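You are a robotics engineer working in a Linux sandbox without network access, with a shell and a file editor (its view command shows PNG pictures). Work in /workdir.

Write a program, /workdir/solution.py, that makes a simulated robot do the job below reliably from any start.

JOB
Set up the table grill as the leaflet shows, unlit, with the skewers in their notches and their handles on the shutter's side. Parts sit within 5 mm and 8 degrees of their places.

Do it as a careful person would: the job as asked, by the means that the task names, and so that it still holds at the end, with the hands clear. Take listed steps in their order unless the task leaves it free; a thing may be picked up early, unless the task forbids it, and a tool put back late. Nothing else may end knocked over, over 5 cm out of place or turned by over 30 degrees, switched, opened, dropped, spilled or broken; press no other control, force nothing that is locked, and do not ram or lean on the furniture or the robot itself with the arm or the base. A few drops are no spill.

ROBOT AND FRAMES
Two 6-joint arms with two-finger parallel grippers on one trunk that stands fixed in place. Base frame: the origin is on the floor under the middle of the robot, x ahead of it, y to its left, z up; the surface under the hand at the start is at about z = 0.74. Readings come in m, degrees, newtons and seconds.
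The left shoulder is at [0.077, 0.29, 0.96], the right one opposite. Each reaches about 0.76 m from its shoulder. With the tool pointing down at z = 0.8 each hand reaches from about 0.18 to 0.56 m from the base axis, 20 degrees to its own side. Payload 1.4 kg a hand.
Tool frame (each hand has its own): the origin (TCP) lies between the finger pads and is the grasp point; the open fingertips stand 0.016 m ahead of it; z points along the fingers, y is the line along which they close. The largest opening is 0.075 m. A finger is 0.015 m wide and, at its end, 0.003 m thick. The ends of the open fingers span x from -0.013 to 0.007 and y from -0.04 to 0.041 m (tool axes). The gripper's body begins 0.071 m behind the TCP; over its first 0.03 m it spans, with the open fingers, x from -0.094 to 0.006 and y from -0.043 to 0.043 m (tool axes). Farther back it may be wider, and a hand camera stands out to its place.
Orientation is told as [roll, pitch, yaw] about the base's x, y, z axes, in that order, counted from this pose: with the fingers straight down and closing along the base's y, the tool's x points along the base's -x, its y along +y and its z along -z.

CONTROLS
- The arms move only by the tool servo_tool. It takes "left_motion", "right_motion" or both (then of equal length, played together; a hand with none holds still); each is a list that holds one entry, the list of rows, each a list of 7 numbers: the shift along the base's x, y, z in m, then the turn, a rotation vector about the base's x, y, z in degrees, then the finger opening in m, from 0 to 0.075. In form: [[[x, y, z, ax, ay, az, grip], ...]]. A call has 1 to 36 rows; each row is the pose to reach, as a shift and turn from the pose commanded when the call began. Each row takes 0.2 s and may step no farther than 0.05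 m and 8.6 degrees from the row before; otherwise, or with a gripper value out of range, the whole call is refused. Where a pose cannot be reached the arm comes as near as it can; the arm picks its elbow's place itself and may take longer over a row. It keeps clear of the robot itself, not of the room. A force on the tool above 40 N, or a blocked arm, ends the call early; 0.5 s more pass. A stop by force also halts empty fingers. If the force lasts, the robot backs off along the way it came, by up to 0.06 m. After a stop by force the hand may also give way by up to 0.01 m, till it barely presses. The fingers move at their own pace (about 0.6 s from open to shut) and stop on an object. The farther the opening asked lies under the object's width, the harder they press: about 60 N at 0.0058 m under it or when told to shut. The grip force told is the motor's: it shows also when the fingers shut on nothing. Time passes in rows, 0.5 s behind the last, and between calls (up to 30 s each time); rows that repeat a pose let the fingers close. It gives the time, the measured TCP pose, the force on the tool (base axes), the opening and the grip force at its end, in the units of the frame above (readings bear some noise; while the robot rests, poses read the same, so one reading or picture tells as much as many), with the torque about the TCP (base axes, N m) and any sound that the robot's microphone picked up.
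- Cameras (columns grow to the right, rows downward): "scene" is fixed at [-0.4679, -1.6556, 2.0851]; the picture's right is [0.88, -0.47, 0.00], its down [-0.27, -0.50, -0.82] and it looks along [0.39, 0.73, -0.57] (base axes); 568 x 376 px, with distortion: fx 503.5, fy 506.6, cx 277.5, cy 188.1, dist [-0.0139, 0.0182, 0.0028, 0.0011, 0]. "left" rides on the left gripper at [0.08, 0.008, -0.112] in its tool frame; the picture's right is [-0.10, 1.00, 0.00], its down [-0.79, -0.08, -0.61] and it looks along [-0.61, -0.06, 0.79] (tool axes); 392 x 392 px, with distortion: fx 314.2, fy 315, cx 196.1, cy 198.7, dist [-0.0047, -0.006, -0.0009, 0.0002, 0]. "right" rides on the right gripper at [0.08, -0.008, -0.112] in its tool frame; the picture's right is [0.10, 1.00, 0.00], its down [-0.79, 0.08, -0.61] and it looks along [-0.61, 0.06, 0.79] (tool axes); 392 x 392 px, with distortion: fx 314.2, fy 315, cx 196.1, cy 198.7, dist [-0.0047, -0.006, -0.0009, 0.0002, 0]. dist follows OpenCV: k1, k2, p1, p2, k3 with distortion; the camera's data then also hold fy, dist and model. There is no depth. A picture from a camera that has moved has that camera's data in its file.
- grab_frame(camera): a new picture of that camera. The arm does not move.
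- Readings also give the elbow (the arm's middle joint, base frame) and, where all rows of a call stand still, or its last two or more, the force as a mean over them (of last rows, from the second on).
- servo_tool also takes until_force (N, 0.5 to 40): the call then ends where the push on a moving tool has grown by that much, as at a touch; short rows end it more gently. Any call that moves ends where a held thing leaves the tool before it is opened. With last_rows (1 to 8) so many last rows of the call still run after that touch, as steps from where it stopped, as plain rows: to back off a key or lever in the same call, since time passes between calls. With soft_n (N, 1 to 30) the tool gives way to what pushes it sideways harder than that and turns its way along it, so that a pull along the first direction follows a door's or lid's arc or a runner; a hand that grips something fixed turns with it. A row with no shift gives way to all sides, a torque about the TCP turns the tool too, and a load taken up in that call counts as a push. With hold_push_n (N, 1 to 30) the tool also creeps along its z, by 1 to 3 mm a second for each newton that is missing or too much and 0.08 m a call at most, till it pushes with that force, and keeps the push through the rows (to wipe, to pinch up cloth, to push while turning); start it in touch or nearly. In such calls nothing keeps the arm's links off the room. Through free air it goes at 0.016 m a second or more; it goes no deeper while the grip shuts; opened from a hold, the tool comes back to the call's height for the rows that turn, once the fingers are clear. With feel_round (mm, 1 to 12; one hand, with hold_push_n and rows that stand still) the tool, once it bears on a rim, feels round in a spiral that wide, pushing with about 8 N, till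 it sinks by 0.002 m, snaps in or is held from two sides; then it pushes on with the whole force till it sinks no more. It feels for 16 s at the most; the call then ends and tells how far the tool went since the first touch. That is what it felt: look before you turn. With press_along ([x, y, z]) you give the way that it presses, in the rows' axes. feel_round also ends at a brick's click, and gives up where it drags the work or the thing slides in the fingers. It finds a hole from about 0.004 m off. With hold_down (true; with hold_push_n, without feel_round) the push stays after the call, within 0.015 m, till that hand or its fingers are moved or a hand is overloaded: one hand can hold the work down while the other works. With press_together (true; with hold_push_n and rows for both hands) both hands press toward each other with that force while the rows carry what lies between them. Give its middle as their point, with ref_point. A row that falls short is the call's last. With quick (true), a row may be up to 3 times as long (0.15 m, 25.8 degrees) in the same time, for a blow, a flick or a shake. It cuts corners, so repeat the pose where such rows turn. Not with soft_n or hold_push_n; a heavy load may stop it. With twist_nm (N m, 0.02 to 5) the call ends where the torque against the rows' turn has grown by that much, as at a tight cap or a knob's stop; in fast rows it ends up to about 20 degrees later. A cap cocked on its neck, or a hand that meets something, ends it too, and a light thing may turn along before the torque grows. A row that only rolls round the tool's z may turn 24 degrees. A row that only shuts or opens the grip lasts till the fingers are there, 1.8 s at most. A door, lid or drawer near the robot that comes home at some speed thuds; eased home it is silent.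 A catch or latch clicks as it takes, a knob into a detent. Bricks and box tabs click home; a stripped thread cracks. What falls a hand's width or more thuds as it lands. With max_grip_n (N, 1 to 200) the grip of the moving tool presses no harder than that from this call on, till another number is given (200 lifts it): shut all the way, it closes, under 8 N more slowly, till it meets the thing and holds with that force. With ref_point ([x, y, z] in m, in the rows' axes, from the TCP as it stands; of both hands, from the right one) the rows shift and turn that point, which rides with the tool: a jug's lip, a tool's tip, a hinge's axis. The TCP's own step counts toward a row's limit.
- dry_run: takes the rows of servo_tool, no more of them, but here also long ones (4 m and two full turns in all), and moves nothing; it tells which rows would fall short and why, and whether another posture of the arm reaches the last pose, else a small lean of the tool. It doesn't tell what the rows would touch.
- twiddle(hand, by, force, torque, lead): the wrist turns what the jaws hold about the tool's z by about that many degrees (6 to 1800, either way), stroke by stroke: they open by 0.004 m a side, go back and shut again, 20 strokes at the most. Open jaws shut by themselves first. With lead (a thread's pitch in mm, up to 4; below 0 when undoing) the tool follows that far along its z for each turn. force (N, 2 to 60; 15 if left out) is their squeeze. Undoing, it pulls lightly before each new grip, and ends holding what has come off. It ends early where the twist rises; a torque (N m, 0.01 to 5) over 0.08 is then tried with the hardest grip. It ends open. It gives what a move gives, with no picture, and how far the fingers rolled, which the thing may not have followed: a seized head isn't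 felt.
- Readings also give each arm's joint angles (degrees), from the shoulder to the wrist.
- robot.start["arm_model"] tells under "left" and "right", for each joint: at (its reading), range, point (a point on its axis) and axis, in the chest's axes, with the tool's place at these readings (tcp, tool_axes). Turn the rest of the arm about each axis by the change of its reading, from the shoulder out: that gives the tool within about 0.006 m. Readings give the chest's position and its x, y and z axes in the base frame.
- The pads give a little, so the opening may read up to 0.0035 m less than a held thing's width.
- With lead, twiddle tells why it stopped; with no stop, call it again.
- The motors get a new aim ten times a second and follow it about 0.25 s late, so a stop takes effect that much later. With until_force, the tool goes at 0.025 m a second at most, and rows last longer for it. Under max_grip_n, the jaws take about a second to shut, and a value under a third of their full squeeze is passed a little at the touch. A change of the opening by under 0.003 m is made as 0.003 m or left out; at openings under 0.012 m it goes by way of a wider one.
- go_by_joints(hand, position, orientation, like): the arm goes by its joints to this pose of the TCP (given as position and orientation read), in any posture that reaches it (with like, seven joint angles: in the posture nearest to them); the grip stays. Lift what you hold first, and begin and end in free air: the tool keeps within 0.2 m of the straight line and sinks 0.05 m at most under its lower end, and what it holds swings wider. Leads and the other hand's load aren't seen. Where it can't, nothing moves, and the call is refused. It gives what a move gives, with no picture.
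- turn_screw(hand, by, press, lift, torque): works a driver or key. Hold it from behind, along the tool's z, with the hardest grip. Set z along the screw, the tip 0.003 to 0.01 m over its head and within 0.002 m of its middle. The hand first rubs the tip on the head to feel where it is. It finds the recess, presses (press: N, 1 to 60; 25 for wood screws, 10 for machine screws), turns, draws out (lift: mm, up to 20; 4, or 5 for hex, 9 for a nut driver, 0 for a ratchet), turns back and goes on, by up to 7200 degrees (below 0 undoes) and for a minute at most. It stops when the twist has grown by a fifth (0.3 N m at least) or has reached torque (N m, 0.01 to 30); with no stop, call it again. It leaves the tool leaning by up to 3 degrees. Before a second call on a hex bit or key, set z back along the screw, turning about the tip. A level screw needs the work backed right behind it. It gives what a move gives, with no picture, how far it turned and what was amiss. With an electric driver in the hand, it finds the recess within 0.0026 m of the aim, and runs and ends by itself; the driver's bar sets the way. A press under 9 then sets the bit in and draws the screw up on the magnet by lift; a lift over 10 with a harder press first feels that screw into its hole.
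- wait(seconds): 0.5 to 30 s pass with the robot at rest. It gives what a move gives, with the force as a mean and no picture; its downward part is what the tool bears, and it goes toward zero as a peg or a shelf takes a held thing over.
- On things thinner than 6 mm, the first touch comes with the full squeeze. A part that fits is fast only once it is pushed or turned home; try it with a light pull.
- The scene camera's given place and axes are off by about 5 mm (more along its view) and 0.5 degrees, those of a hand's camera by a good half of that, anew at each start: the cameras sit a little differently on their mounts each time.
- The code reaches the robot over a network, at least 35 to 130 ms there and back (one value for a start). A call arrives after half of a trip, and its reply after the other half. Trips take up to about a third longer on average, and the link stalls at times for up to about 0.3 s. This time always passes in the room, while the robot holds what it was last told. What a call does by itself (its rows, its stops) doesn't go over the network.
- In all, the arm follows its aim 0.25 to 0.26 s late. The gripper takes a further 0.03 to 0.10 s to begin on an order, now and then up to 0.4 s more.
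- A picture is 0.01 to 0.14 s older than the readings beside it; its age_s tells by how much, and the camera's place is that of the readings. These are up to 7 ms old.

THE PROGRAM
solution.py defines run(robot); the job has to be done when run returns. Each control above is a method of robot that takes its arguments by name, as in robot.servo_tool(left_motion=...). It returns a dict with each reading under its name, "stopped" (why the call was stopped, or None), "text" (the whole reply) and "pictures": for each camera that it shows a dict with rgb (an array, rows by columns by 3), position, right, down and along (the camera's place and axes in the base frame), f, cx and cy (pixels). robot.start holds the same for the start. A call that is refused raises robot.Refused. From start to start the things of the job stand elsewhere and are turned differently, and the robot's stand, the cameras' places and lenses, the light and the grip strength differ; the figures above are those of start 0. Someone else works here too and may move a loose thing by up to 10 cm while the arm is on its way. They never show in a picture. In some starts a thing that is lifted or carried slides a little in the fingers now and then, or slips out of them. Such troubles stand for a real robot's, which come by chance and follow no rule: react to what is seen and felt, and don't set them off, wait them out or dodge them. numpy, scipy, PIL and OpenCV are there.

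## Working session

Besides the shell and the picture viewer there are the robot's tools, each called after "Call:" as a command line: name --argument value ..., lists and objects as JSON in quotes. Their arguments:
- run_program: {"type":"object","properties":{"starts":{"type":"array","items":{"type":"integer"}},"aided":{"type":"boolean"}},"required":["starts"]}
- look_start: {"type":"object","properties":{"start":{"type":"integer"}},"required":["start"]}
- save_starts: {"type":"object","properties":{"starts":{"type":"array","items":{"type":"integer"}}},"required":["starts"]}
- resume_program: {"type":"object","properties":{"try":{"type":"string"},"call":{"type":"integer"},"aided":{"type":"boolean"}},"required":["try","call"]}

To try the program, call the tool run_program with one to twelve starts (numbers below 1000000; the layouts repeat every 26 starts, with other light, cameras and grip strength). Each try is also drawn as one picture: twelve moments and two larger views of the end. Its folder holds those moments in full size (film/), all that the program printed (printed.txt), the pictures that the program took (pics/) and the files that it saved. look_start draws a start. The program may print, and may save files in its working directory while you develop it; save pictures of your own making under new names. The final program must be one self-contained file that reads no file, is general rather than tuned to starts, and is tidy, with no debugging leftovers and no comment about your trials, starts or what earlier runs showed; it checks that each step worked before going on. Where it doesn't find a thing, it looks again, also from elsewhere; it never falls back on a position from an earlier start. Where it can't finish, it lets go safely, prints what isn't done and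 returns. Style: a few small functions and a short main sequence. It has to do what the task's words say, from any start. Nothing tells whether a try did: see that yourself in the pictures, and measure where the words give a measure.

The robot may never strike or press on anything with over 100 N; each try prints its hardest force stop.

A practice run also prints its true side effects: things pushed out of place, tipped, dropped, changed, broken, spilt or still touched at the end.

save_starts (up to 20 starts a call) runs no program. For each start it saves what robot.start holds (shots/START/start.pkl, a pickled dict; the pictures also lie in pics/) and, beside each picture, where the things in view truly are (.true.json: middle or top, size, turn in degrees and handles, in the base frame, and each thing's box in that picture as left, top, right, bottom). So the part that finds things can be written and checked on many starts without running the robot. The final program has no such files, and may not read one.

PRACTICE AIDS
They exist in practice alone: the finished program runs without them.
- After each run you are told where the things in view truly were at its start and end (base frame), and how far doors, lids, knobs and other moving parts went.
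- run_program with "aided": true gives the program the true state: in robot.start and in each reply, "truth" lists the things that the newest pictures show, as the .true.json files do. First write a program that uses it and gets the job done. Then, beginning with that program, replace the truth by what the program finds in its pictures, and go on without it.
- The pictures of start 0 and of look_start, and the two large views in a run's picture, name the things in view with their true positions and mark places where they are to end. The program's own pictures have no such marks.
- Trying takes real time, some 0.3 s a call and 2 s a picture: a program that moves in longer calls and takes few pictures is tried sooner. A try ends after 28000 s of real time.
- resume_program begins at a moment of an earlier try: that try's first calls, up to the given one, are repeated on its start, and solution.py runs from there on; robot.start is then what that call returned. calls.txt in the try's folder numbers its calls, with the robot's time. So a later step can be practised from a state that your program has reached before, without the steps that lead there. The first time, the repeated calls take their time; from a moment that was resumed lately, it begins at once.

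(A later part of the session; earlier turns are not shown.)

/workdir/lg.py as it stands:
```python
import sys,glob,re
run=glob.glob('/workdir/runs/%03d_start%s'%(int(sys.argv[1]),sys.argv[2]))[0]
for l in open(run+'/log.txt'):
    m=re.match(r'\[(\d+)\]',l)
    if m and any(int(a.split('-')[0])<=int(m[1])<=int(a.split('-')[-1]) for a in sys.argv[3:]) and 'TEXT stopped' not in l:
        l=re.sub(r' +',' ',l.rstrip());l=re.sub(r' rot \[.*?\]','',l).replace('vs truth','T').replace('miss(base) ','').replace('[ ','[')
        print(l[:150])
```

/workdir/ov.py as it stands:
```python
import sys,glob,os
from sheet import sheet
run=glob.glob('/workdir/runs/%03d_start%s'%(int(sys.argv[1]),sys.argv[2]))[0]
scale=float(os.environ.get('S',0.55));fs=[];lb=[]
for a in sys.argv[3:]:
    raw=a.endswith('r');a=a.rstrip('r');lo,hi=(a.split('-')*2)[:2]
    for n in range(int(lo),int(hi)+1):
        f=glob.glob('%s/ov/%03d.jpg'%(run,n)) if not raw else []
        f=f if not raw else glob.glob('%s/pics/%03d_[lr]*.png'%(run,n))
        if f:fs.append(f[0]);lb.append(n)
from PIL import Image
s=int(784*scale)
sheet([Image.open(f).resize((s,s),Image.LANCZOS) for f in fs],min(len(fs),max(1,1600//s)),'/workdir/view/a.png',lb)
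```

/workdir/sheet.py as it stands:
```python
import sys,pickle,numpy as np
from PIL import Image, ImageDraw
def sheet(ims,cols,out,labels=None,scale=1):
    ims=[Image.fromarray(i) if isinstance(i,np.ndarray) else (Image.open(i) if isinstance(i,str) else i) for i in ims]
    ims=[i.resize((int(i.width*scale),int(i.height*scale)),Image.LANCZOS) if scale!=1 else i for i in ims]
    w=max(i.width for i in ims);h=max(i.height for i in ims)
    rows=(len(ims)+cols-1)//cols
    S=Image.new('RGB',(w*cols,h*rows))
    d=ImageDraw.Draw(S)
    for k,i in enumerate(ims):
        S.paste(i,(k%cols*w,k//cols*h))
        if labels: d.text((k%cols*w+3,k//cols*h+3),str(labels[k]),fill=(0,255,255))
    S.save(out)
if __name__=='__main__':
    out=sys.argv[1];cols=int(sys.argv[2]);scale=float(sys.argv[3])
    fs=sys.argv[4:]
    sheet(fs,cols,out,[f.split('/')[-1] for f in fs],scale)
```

View /workdir/start0/pics/000_scene.png

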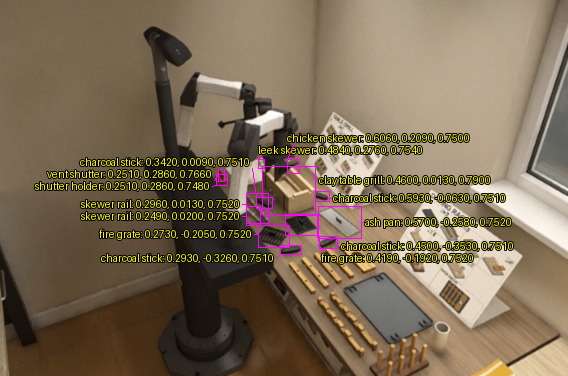

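```bash
cd /workdir; ls runs/015_start0 runs/015_start0/film; ls view; python lg.py 15 0 0-140 | head -150
```

```text
runs/015_start0:
calls.txt
ck
film
film.png
log.txt
ov
pics
printed.txt
rec.pkl
solution.py

runs/015_start0/film:
00_0s.png
01_37s.png
02_61s.png
03_96s.png
04_127s.png
05_191s.png
06_237s.png
07_340s.png
08_425s.png
09_589s.png
10_692s.png
11_796s.png
a.png
b.png
c.png
leaf2.png
[2] go l [-26.8 18.5 81.5 63.4 -3.8 -7.4] miss [-0.1 -0. -0.1 0.2 0.3 -0.1] 0.1s
[3] loc l grill 0.92 833 moved (0.0 0.0 -3.9|-0.7 0.1 -0.0) T [5.8 2.8 3. ]
[4] go l [-19.5 50.2 58.7 67. 23.6 -45.7] miss [0.1 0.4 -0.7 0.4 -0.4 0.4] 0.1s
[5] loc l grill 0.92 668 moved (2.3 -2.5 1.3|-0.4 0.1 -0.0) T [5.6 -0.1 3. ]
[6] go l [-37.4 56.1 41.8 79.6 -7.4 -76.3] miss [-0. -0.6 0.9 -0.7 0.5 -0.1] 0.1s
[7] loc l grill 0.94 733 moved (-0.6 -1.0 -0.2|0.0 0.2 -0.2) T [5.6 0.8 3. ]
[8] go l [-25. 53.3 46.1 79.3 13.3 -24.8] miss [0. 0.3 0.1 -0.1 -0.8 -0.5] 0.1s
[9] loc l grill 0.93 858 moved (1.0 -0.4 0.5|-0.0 -0.3 -0.0) T [6.1 1.2 3. ]
[10] go l [-46.1 -14.7 113.4 82.9 -16.6 -57.1] miss [0. 0. -0.7 -0. 0.5 1. ] 0.1s
[11] loc l grill 0.85 344 moved (1.3 -0.1 0.8|0.0 0.1 -0.2) T
[12] go l [13.4 35.8 66. 78.8 20.3 -18. ] miss [0.1 -0.3 0.3 -0. -0.8 -0.3] 0.1s
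[13] loc l grill 0.95 102 moved (0.7 -2.4 -0.9|-0.1 -0.0 -0.2) T
[14] go l [-12.5 37. 69.6 52.5 4.5 86.4] miss [-0.2 0.4 -0.7 0.7 -0.1 -0.5] 0.1s
[15] loc l grill 0.98 270 moved (1.0 -0.4 -1.9|-0.1 0.5 0.0) T [7.8 1. 3. ]
[16] go l [-2.9 0.4 103.9 78.7 -20.5 46.1] miss [-0.7 0.1 0.3 -0.4 0. 0.3] 0.1s
[18] go l [-28.4 22.6 78.6 79.7 11.2 8.3] miss [0.4 -0.6 0.6 0.1 -0.3 0. ] 0.1s
[19] loc l grill 0.93 965 moved (-0.2 -0.9 -0.1|-0.1 -0.1 0.1) T [7.8 1.2 3. ]
[20] go l [7.8 46.7 47.5 68.7 2.5 -75.1] miss [0. -0.8 1.1 -0.4 0.5 0.3] 0.1s
[23] go r [31.9 49.5 50. 67.8 -5.5 -16.9] miss [0. 0. -0.6 0.5 0.2 0.1] 0.2s
[24] loc r grill 0.91 654 moved (-6.9 -5.6 2.3|0.5 2.0 -0.2) T [1.9 -5.1 3. ]
[25] go r [18. 10.8 90.4 76.7 11.6 -42.8] miss [0.2 0.1 0.3 -0.3 -0.3 0. ] 0.1s
[26] loc r grill 0.86 453 moved (1.7 -2.6 -4.4|-0.1 -0.2 0.2) T
[27] go r [-2. -20.8 129.5 61.1 5.1 -53.1] miss [-0.5 0.2 0.1 -0.1 0.4 -0.6] 0.1s
[28] loc r grill 0.90 141 moved (-0.2 1.9 1.8|0.3 -0.0 -0.0) T
[29] go r [4.2 46.2 46. 77.6 -10.7 49.7] miss [0.3 -0.7 0.8 -0.7 0.8 0. ] 0.1s
[31] go r [23.4 36.8 55.3 71.6 -3.7 -77.7] miss [0.2 0.7 -1.2 1. 0.3 0.8] 0.1s
[32] loc r grill 0.85 787 moved (0.1 -0.5 0.2|-0.2 -0.2 -0.0) T [3.1 -3.6 3. ]
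[32] things Counter({'charcoal': 4, 'chicken': 3, 'grate': 2, 'rail': 2, 'leek': 2, 'leaflet': 1, 'platter': 1, 'pan': 1, 'holder': 1, 'shutter': 1}) 
[32] CHECKPOINT 15 cpu 13 wall 72
[32] cheapest 1.4 1.1s
[32] cheapest 1.4 0.0s
[33] grip 22.0 -> 22.3
[35] go l [-16.1 -6.9 141.4 46.7 0.1 73.3] miss [0.3 -0.4 -0.1 0.4 0.1 0.3] 0.2s
[36] loc l shutter 0.95 163 moved (3.2 -1.0 -1.2|-0.7 -0.2 -1.7) T [4.5 -1.6 0.3]
[37] move [-0. -0.4 -0.5] F [0.4 0.8 0.8]
[38] loc l shutter 0.81 163 moved (0.6 0.0 -0.8|0.0 -0.1 -0.7) T [4.5 -1.7 0.3]
[39] move [0.1 0.1 0.3] F [0.3 1. 0.9]
[40] move [-0.2 0.3 -0.1] F [-0.8 -0.1 0.7]
[41] grip 0.0 -> 5.3
[42] move [-0.4 -0.4 -0.4] F [0.1 0.1 -2.4]
[42] cheapest 1.4 0.0s
[43] go l [-48.7 38.8 68.4 67.7 -12.9 43.4] miss [0.1 -0.3 0.4 -0.6 0.9 0.4] 0.1s
[44] loc l shutter 0.98 90 moved (-0.2 -0.2 -2.4|-0.4 0.5 0.1) T [3.5 -3.6 -4.9]
[44] loc l grill 0.95 523 moved (0.2 -0.2 0.8|0.1 -0.1 -0.0) T [3.5 -1.4 3. ]
[44] cheapest 1.4 0.0s
[45] go l [-48.6 37.3 72.7 62. -9. 41.8] miss [0. 0.5 -0.4 0.6 -0.6 -0. ] 0.1s
[46] move [0.2 -0.7 3.8] F [0.3 0.7 1.5]
[47] move [-0.7 0.1 -1.6] F [-3.1 3.5 -1. ]
[49] move [0.5 -0.9 0.5] F [-0.9 2.3 -0.9]
[50] loc l shutter 0.91 90 moved (-2.6 0.1 5.1|-0.9 0.6 -0.1) T [3.4 -1.7 -1.1]
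[50] loc l grill 0.90 277 moved (0.3 -0.4 0.1|-0.1 -0.1 0.0) T [3.6 -1.3 3. ]
[50] bottom shutter [-1.7 0.4 5.3] top 5.7 release (-0.0 0.8 18.8|12.0 0.0 0.0)
[51] move [-1. 0.9 -2.7] F [1.6 -1.7 -3.1]
[51] cheapest 1.4 0.0s
[52] go l [-50.2 36. 74.5 61.4 -10.3 38.8] miss [-0.1 -0.5 0.3 -0.4 -0.2 -0. ] 0.1s
[53] loc l shutter 0.88 87 moved (-0.1 -0.0 2.9|0.0 -0.7 -0.3) T [2.4 -1.1 2.2]
[53] loc l grill 0.95 484 moved (0.7 -0.3 0.2|0.0 -0.0 -0.1) T [3.5 -1.3 3. ]
[53] cheapest 1.4 0.0s
[54] go l [-49. 37.8 74. 59.8 -9.7 41. ] miss [0. -0. -0.1 0.3 -0.2 -0.3] 0.1s
[55] move [1. -0.2 0.9] F [-2.2 0.8 -0.2]
[56] move [-0.2 0.8 0.1] F [0. -0.4 -0.4]
[58] move [-0.2 0.1 1.4] F [0.3 0.4 1.8]
[59] loc l shutter 0.93 84 moved (0.0 0.0 2.4|-0.1 -1.1 0.2) T [1.8 -1.4 4.2]
[59] loc l grill 0.89 264 moved (0.9 -1.0 -0.1|-0.1 -0.1 -0.1) T [3.5 -1.3 3. ]
[59] bottom shutter [-1.4 0.4 3.8] top 4.1 release (-0.0 0.8 18.8|12.0 -0.0 -0.0)
[60] grip 10.8 -> 11.2
[61] move [1.5 -2.3 -3. ] F [-0.4 0.2 -2.2]
[62] grip 75.0 -> 74.7
[63] go l [-57.8 35.7 81.5 53.6 -25.9 50. ] miss [-0.1 0. -0.2 0.4 0.4 -0.3] 0.1s
[64] loc l grill 0.94 589 moved (0.0 0.7 0.3|0.1 -0.0 0.1) T [3.5 -1.3 3. ]
[64] loc l shutter 0.87 129 moved (-2.9 1.4 1.9|-0.6 0.6 0.1) T [2.7 0.5 2. ]
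[64] PLACED shutter (-3.1 1.1 1.9|-0.6 0.6 0.1) True
[64] CHECKPOINT 14 cpu 18 wall 134
[64] cheapest 0.2 0.2s
[64] cheapest 0.2 0.0s
[65] grip 21.0 -> 21.4
[67] go r [6.4 63.5 41.9 73.4 13.9 90.6] miss [-0.1 0.6 -1.4 0.9 -0.4 -0.1] 0.2s
[68] loc r pan 0.69 357 moved (3.0 -2.7 -3.0|0.0 -0.7 -0.2) T [1. -4.9 -0. ]
[69] move [-2.1 0.3 -0.3] F [-0.5 -0.8 0.1]
[70] loc r pan 0.71 322 moved (0.1 0.3 0.0|0.0 0.3 -0.2) T [1.1 -5. -0. ]
[71] move [0.4 -1.1 0.4] F [-4.7 -1.2 0.7]
[72] move [0.4 0.8 0.5] F [-3.6 -0.1 1.9]
[73] grip 0.0 -> 5.3
[74] move [-0.9 -0.3 -4.9] F [4.2 0. -2.5]
[74] cheapest 0.0 0.1s
[76] go r [40. 52.6 46.3 69.7 -8. -52.7] miss [-0.1 1.5 -3.1 2.5 0.1 0.1] 2.1s
[77] loc r pan 0.61 274 moved (-0.2 -0.1 1.3|-1.6 -0.2 0.1) T [3.1 0.3 0.4]
[77] loc r grill 0.96 163 moved (-0.9 0.6 -0.2|0.2 0.6 0.1) T [3.2 -1.3 3. ]
[77] cheapest 0.0 0.1s
[78] go r [36.6 59.2 37.7 73.2 -14.4 -52. ] miss [0. -1.1 1.5 -1. -0.1 -0.4] 0.2s
[79] move [-0.3 -0.2 0.5] F [2.5 0.9 -0.8]
[80] move [0.7 0.2 0.3] F [2.2 1.8 -0.7]
[82] move [1.3 -1. 14.7] F [-6.1 -2. 27.2]
[83] loc r pan 0.43 278 moved (0.0 -0.0 0.0|0.0 -0.0 -0.0) T [-0.9 -2. -6.8]
[83] loc r pan 0.65 258 moved (-0.4 -0.5 2.7|8.1 1.1 -0.6) T [1.3 -2.2 -4.2]
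[83] loc r grill 0.83 213 moved (1.9 -3.0 -5.1|-0.3 -0.4 -0.1) T [2. -2.6 3. ]
[83] bottom pan [-0.3 5.5 22.5] top 28.6 release (-0.0 -0.0 1.0|-0.0 0.0 180.0)
[84] move [-4.9 -0.9 -21.6] F [-1.9 -1.2 -1.2]
[84] cheapest 0.0 0.1s
[85] go r [38.2 46. 61.6 56.4 -11.1 -50.5] miss [0. 0.2 0.1 0.5 -0.4 0.1] 0.2s
[86] loc r pan 0.51 292 moved (-0.3 0.6 0.2|2.3 -0.5 0.5) T [4. -0.1 7.3]
[86] loc r grill 0.93 157 moved (-1.8 1.6 4.4|0.5 -0.0 -0.0) T [0.2 -2.8 3. ]
[86] cheapest 0.0 0.0s
[87] go r [39.5 45.3 64.5 51.6 -7.5 -50.6] miss [-0. 0.2 -0.2 0.4 -0.2 0.4] 0.1s
[88] move [0.4 -0.2 3.3] F [-3.9 -2.9 -0.7]
[89] move [0.8 0.4 0.6] F [-0.4 0.5 -0.6]
[91] move [0.7 0.6 6.3] F [-2.7 -2.8 5.7]
[92] loc r pan 0.50 286 moved (0.0 -0.0 -0.0|-0.0 0.0 -0.0) T [4.4 -1.9 1.8]
[92] loc r pan 0.60 279 moved (-0.6 -0.6 0.7|7.5 1.2 -0.5) T [6.5 -2.2 2.4]
[92] loc r grill 0.81 154 moved (-0.8 1.5 -0.6|0.1 0.0 0.1) T [1.4 -2.7 3. ]
[92] bottom pan [0.6 0.7 7.5] top 14.4 release (-0.0 -0.0 1.0|0.0 -0.0 180.0)
[93] move [-0.3 -1.4 -8.4] F [0.1 0. -3. ]
[93] cheapest 1.6 0.0s
[94] go r [41. 39.8 72.5 45.2 -6.9 -48.3] miss [0. -0.1 -0. 0.3 -0.2 0.1] 0.2s
[95] loc r pan 0.68 285 moved (-0.2 -0.4 0.0|1.2 -0.9 0.3) T [5.8 -4.6 3.1]
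[95] loc r grill 0.98 129 moved (0.7 0.6 0.0|0.2 -0.2 -0.2) T [1.2 -2.7 3. ]
[95] cheapest 2.8 0.0s
[96] go r [40.8 41. 73.4 43.1 -4.1 -50.3] miss [0.1 -0.8 0.7 -0.4 -0. 0.4] 0.1s
[97] move [0.3 -0.6 0.7] F [-1. -1.5 0.2]
[98] move [1.2 0.4 0.4] F [-0.1 -0.8 0.3]
[100] move [2.1 -0. 5. ] F [-0.6 -1.1 6.1]
[101] loc r pan 0.60 285 moved (0.3 0.1 0.8|1.5 0.3 0.1) T [6.1 -3.1 4. ]
[101] loc r grill 0.84 172 moved (-0.3 1.1 -0.3|0.1 0.1 0.0) T [1.4 -2.7 3. ]
[101] bottom pan [-0.1 1.2 6.2] top 7.4 release (0.0 -0.8 6.7|0.0 6.3 179.9)
[102] move [-2.2 -2. -7.5] F [0.8 0.4 -4. ]
[102] cheapest 3.1 0.0s
[103] go r [39.7 46.2 59.7 55. -6.8 -48.5] miss [0.2 -0.3 -0.2 -0.1 0.1 0.2] 0.2s
[104] loc r pan 0.65 280 moved (-1.8 -0.0 1.0|1.5 -0.3 -0.3) T [6.5 -6.1 3.9]
[104] loc r grill 0.94 139 moved (0.4 -0.4 -0.2|-0.1 0.0 -0.2) T [1.4 -2.6 3. ]
[104] cheapest 4.2 0.0s
[105] go r [40.6 42. 72. 44.3 -5.1 -50.3] miss [-0.1 0.4 -0.3 0.5 -0.2 0.4] 0.1s
[106] move [0. 0. 3.] F [0.7 0.1 0.1]
[107] move [1.5 -0.1 0.8] F [-1. 0.4 0.9]
[109] move [1.9 0.3 4.6] F [-1.7 -1.2 3.6]
[110] loc r pan 0.60 280 moved (1.6 0.1 0.3|0.5 0.0 0.1) T [6. -2.5 6.6]
[110] loc r grill 0.84 169 moved (-0.3 0.2 0.6|0.2 0.1 0.1) T [1.4 -2.6 3. ]
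[110] bottom pan [-1.7 1.9 4.3] top 4.6 release (-0.0 -1.7 9.3|-0.0 12.6 179.6)
[111] grip 11.1 -> 11.5
[112] move [-5.1 -0.6 -7.5] F [0.1 -0.7 -1.2]
[113] grip 75.0 -> 74.7
[114] go r [27.4 57.5 46.5 71. -11.3 49.5] miss [0.2 -0.5 -0. 0. 0.8 0.2] 0.1s
[115] loc r grill 0.95 422 moved (-0.7 -0.3 1.5|-0.4 0.2 -0.1) T [1.6 -2.5 3. ]
[115] loc r pan 0.73 428 moved (2.8 0.9 -2.5|0.5 -0.3 0.1) T [2.3 -1.4 -2. ]
[115] PLACED pan (-1.0 -2.7 -2.5|0.5 0.9 179.7) True
[115] CHECKPOINT 13 cpu 26 wall 265
[115] cheapest 0.5 0.3s
[115] cheapest 0.5 0.0s
[116] grip 23.0 -> 22.9
[118] go l [-67.7 56.9 55.5 48.5 -4.9 -13.8] miss [0. 0.2 -0.7 0.4 0.2 0.2] 0.2s
[119] loc l grate 0.92 732 moved (-3.1 -1.3 -0.2|-0.4 0.2 0.2) T [-0.2 -2.3 -0. ]
```

View /workdir/view/leaf2.png

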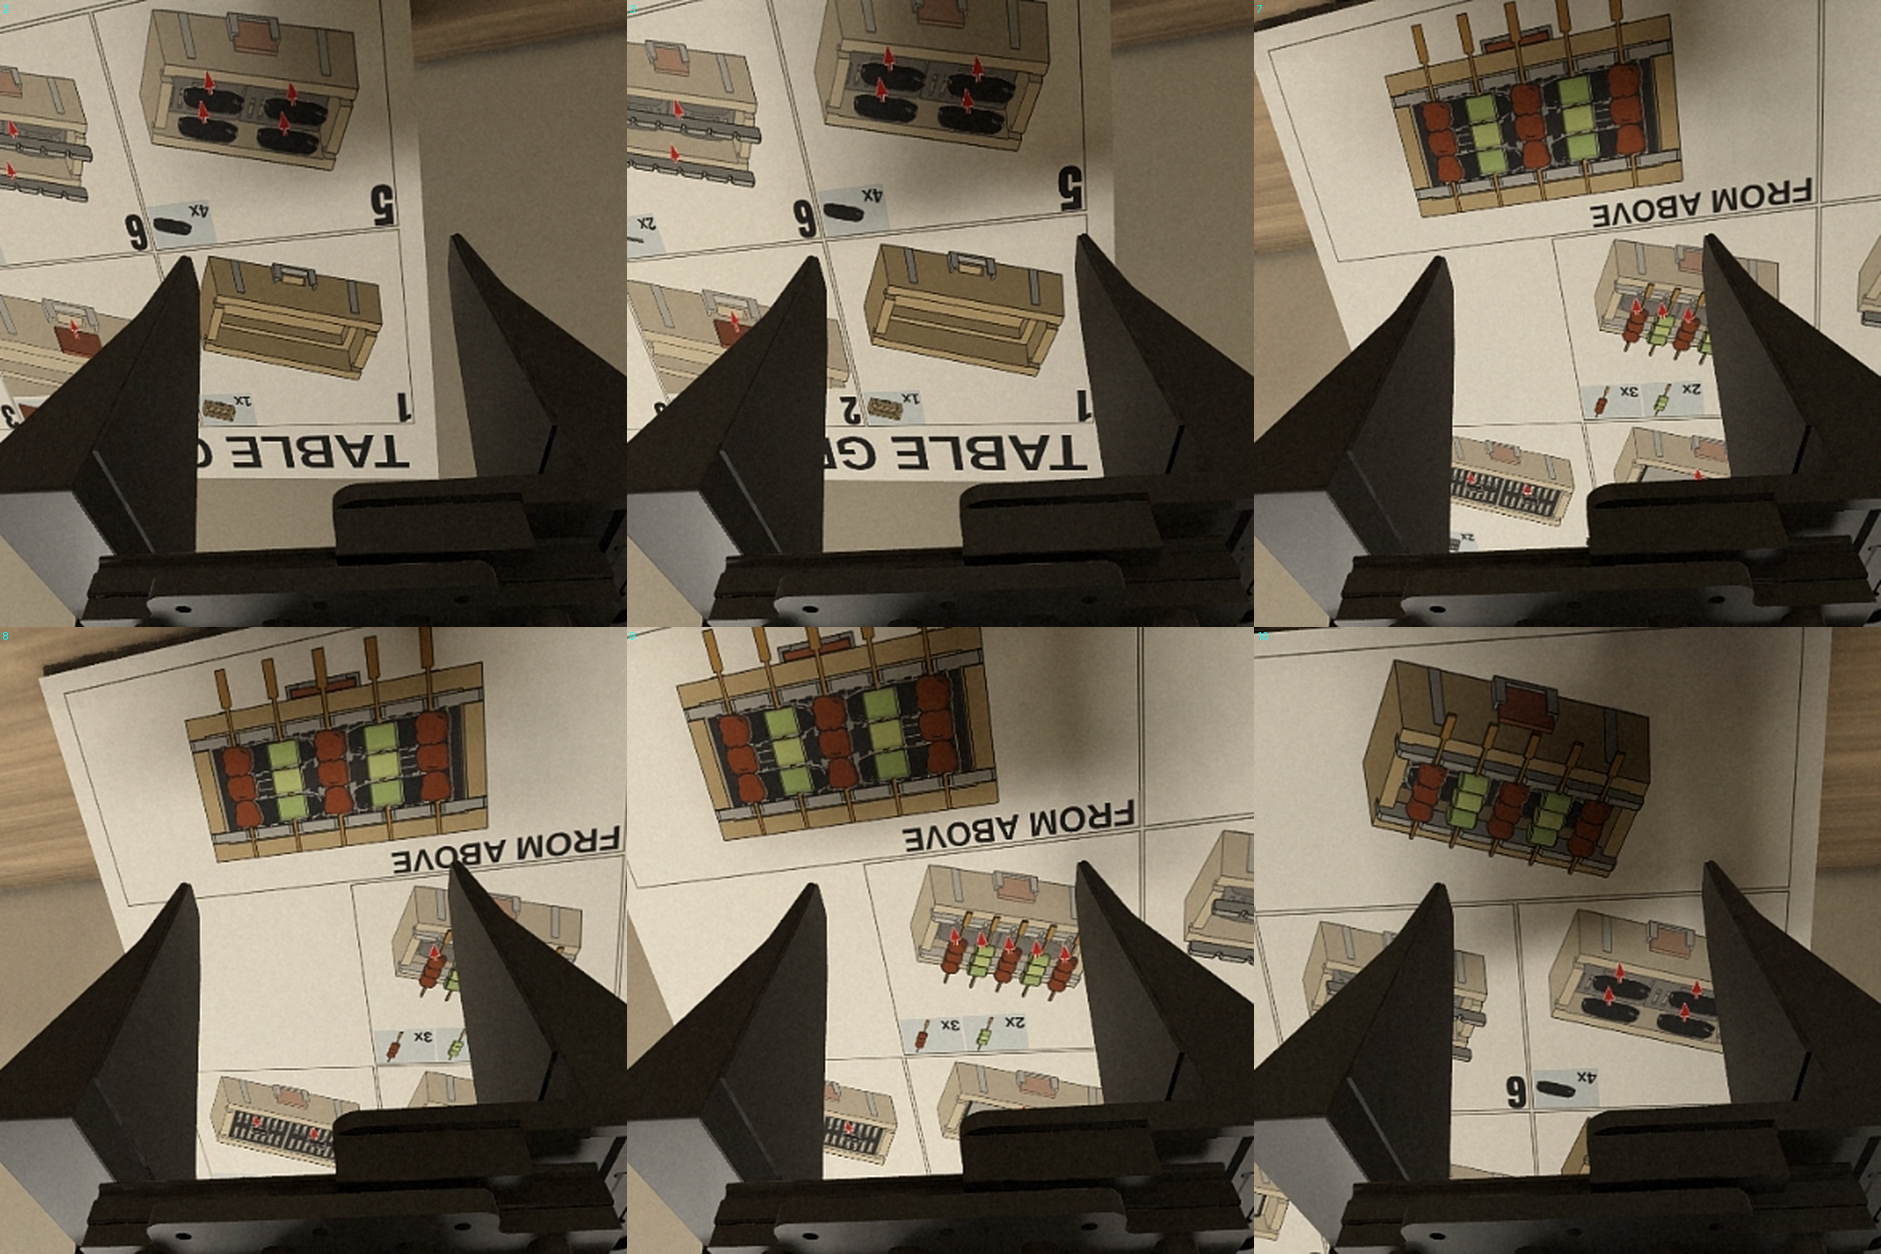

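```bash
cd /workdir; S=0.5 python ov.py 15 0 36-115
```

```text
(no output)
```

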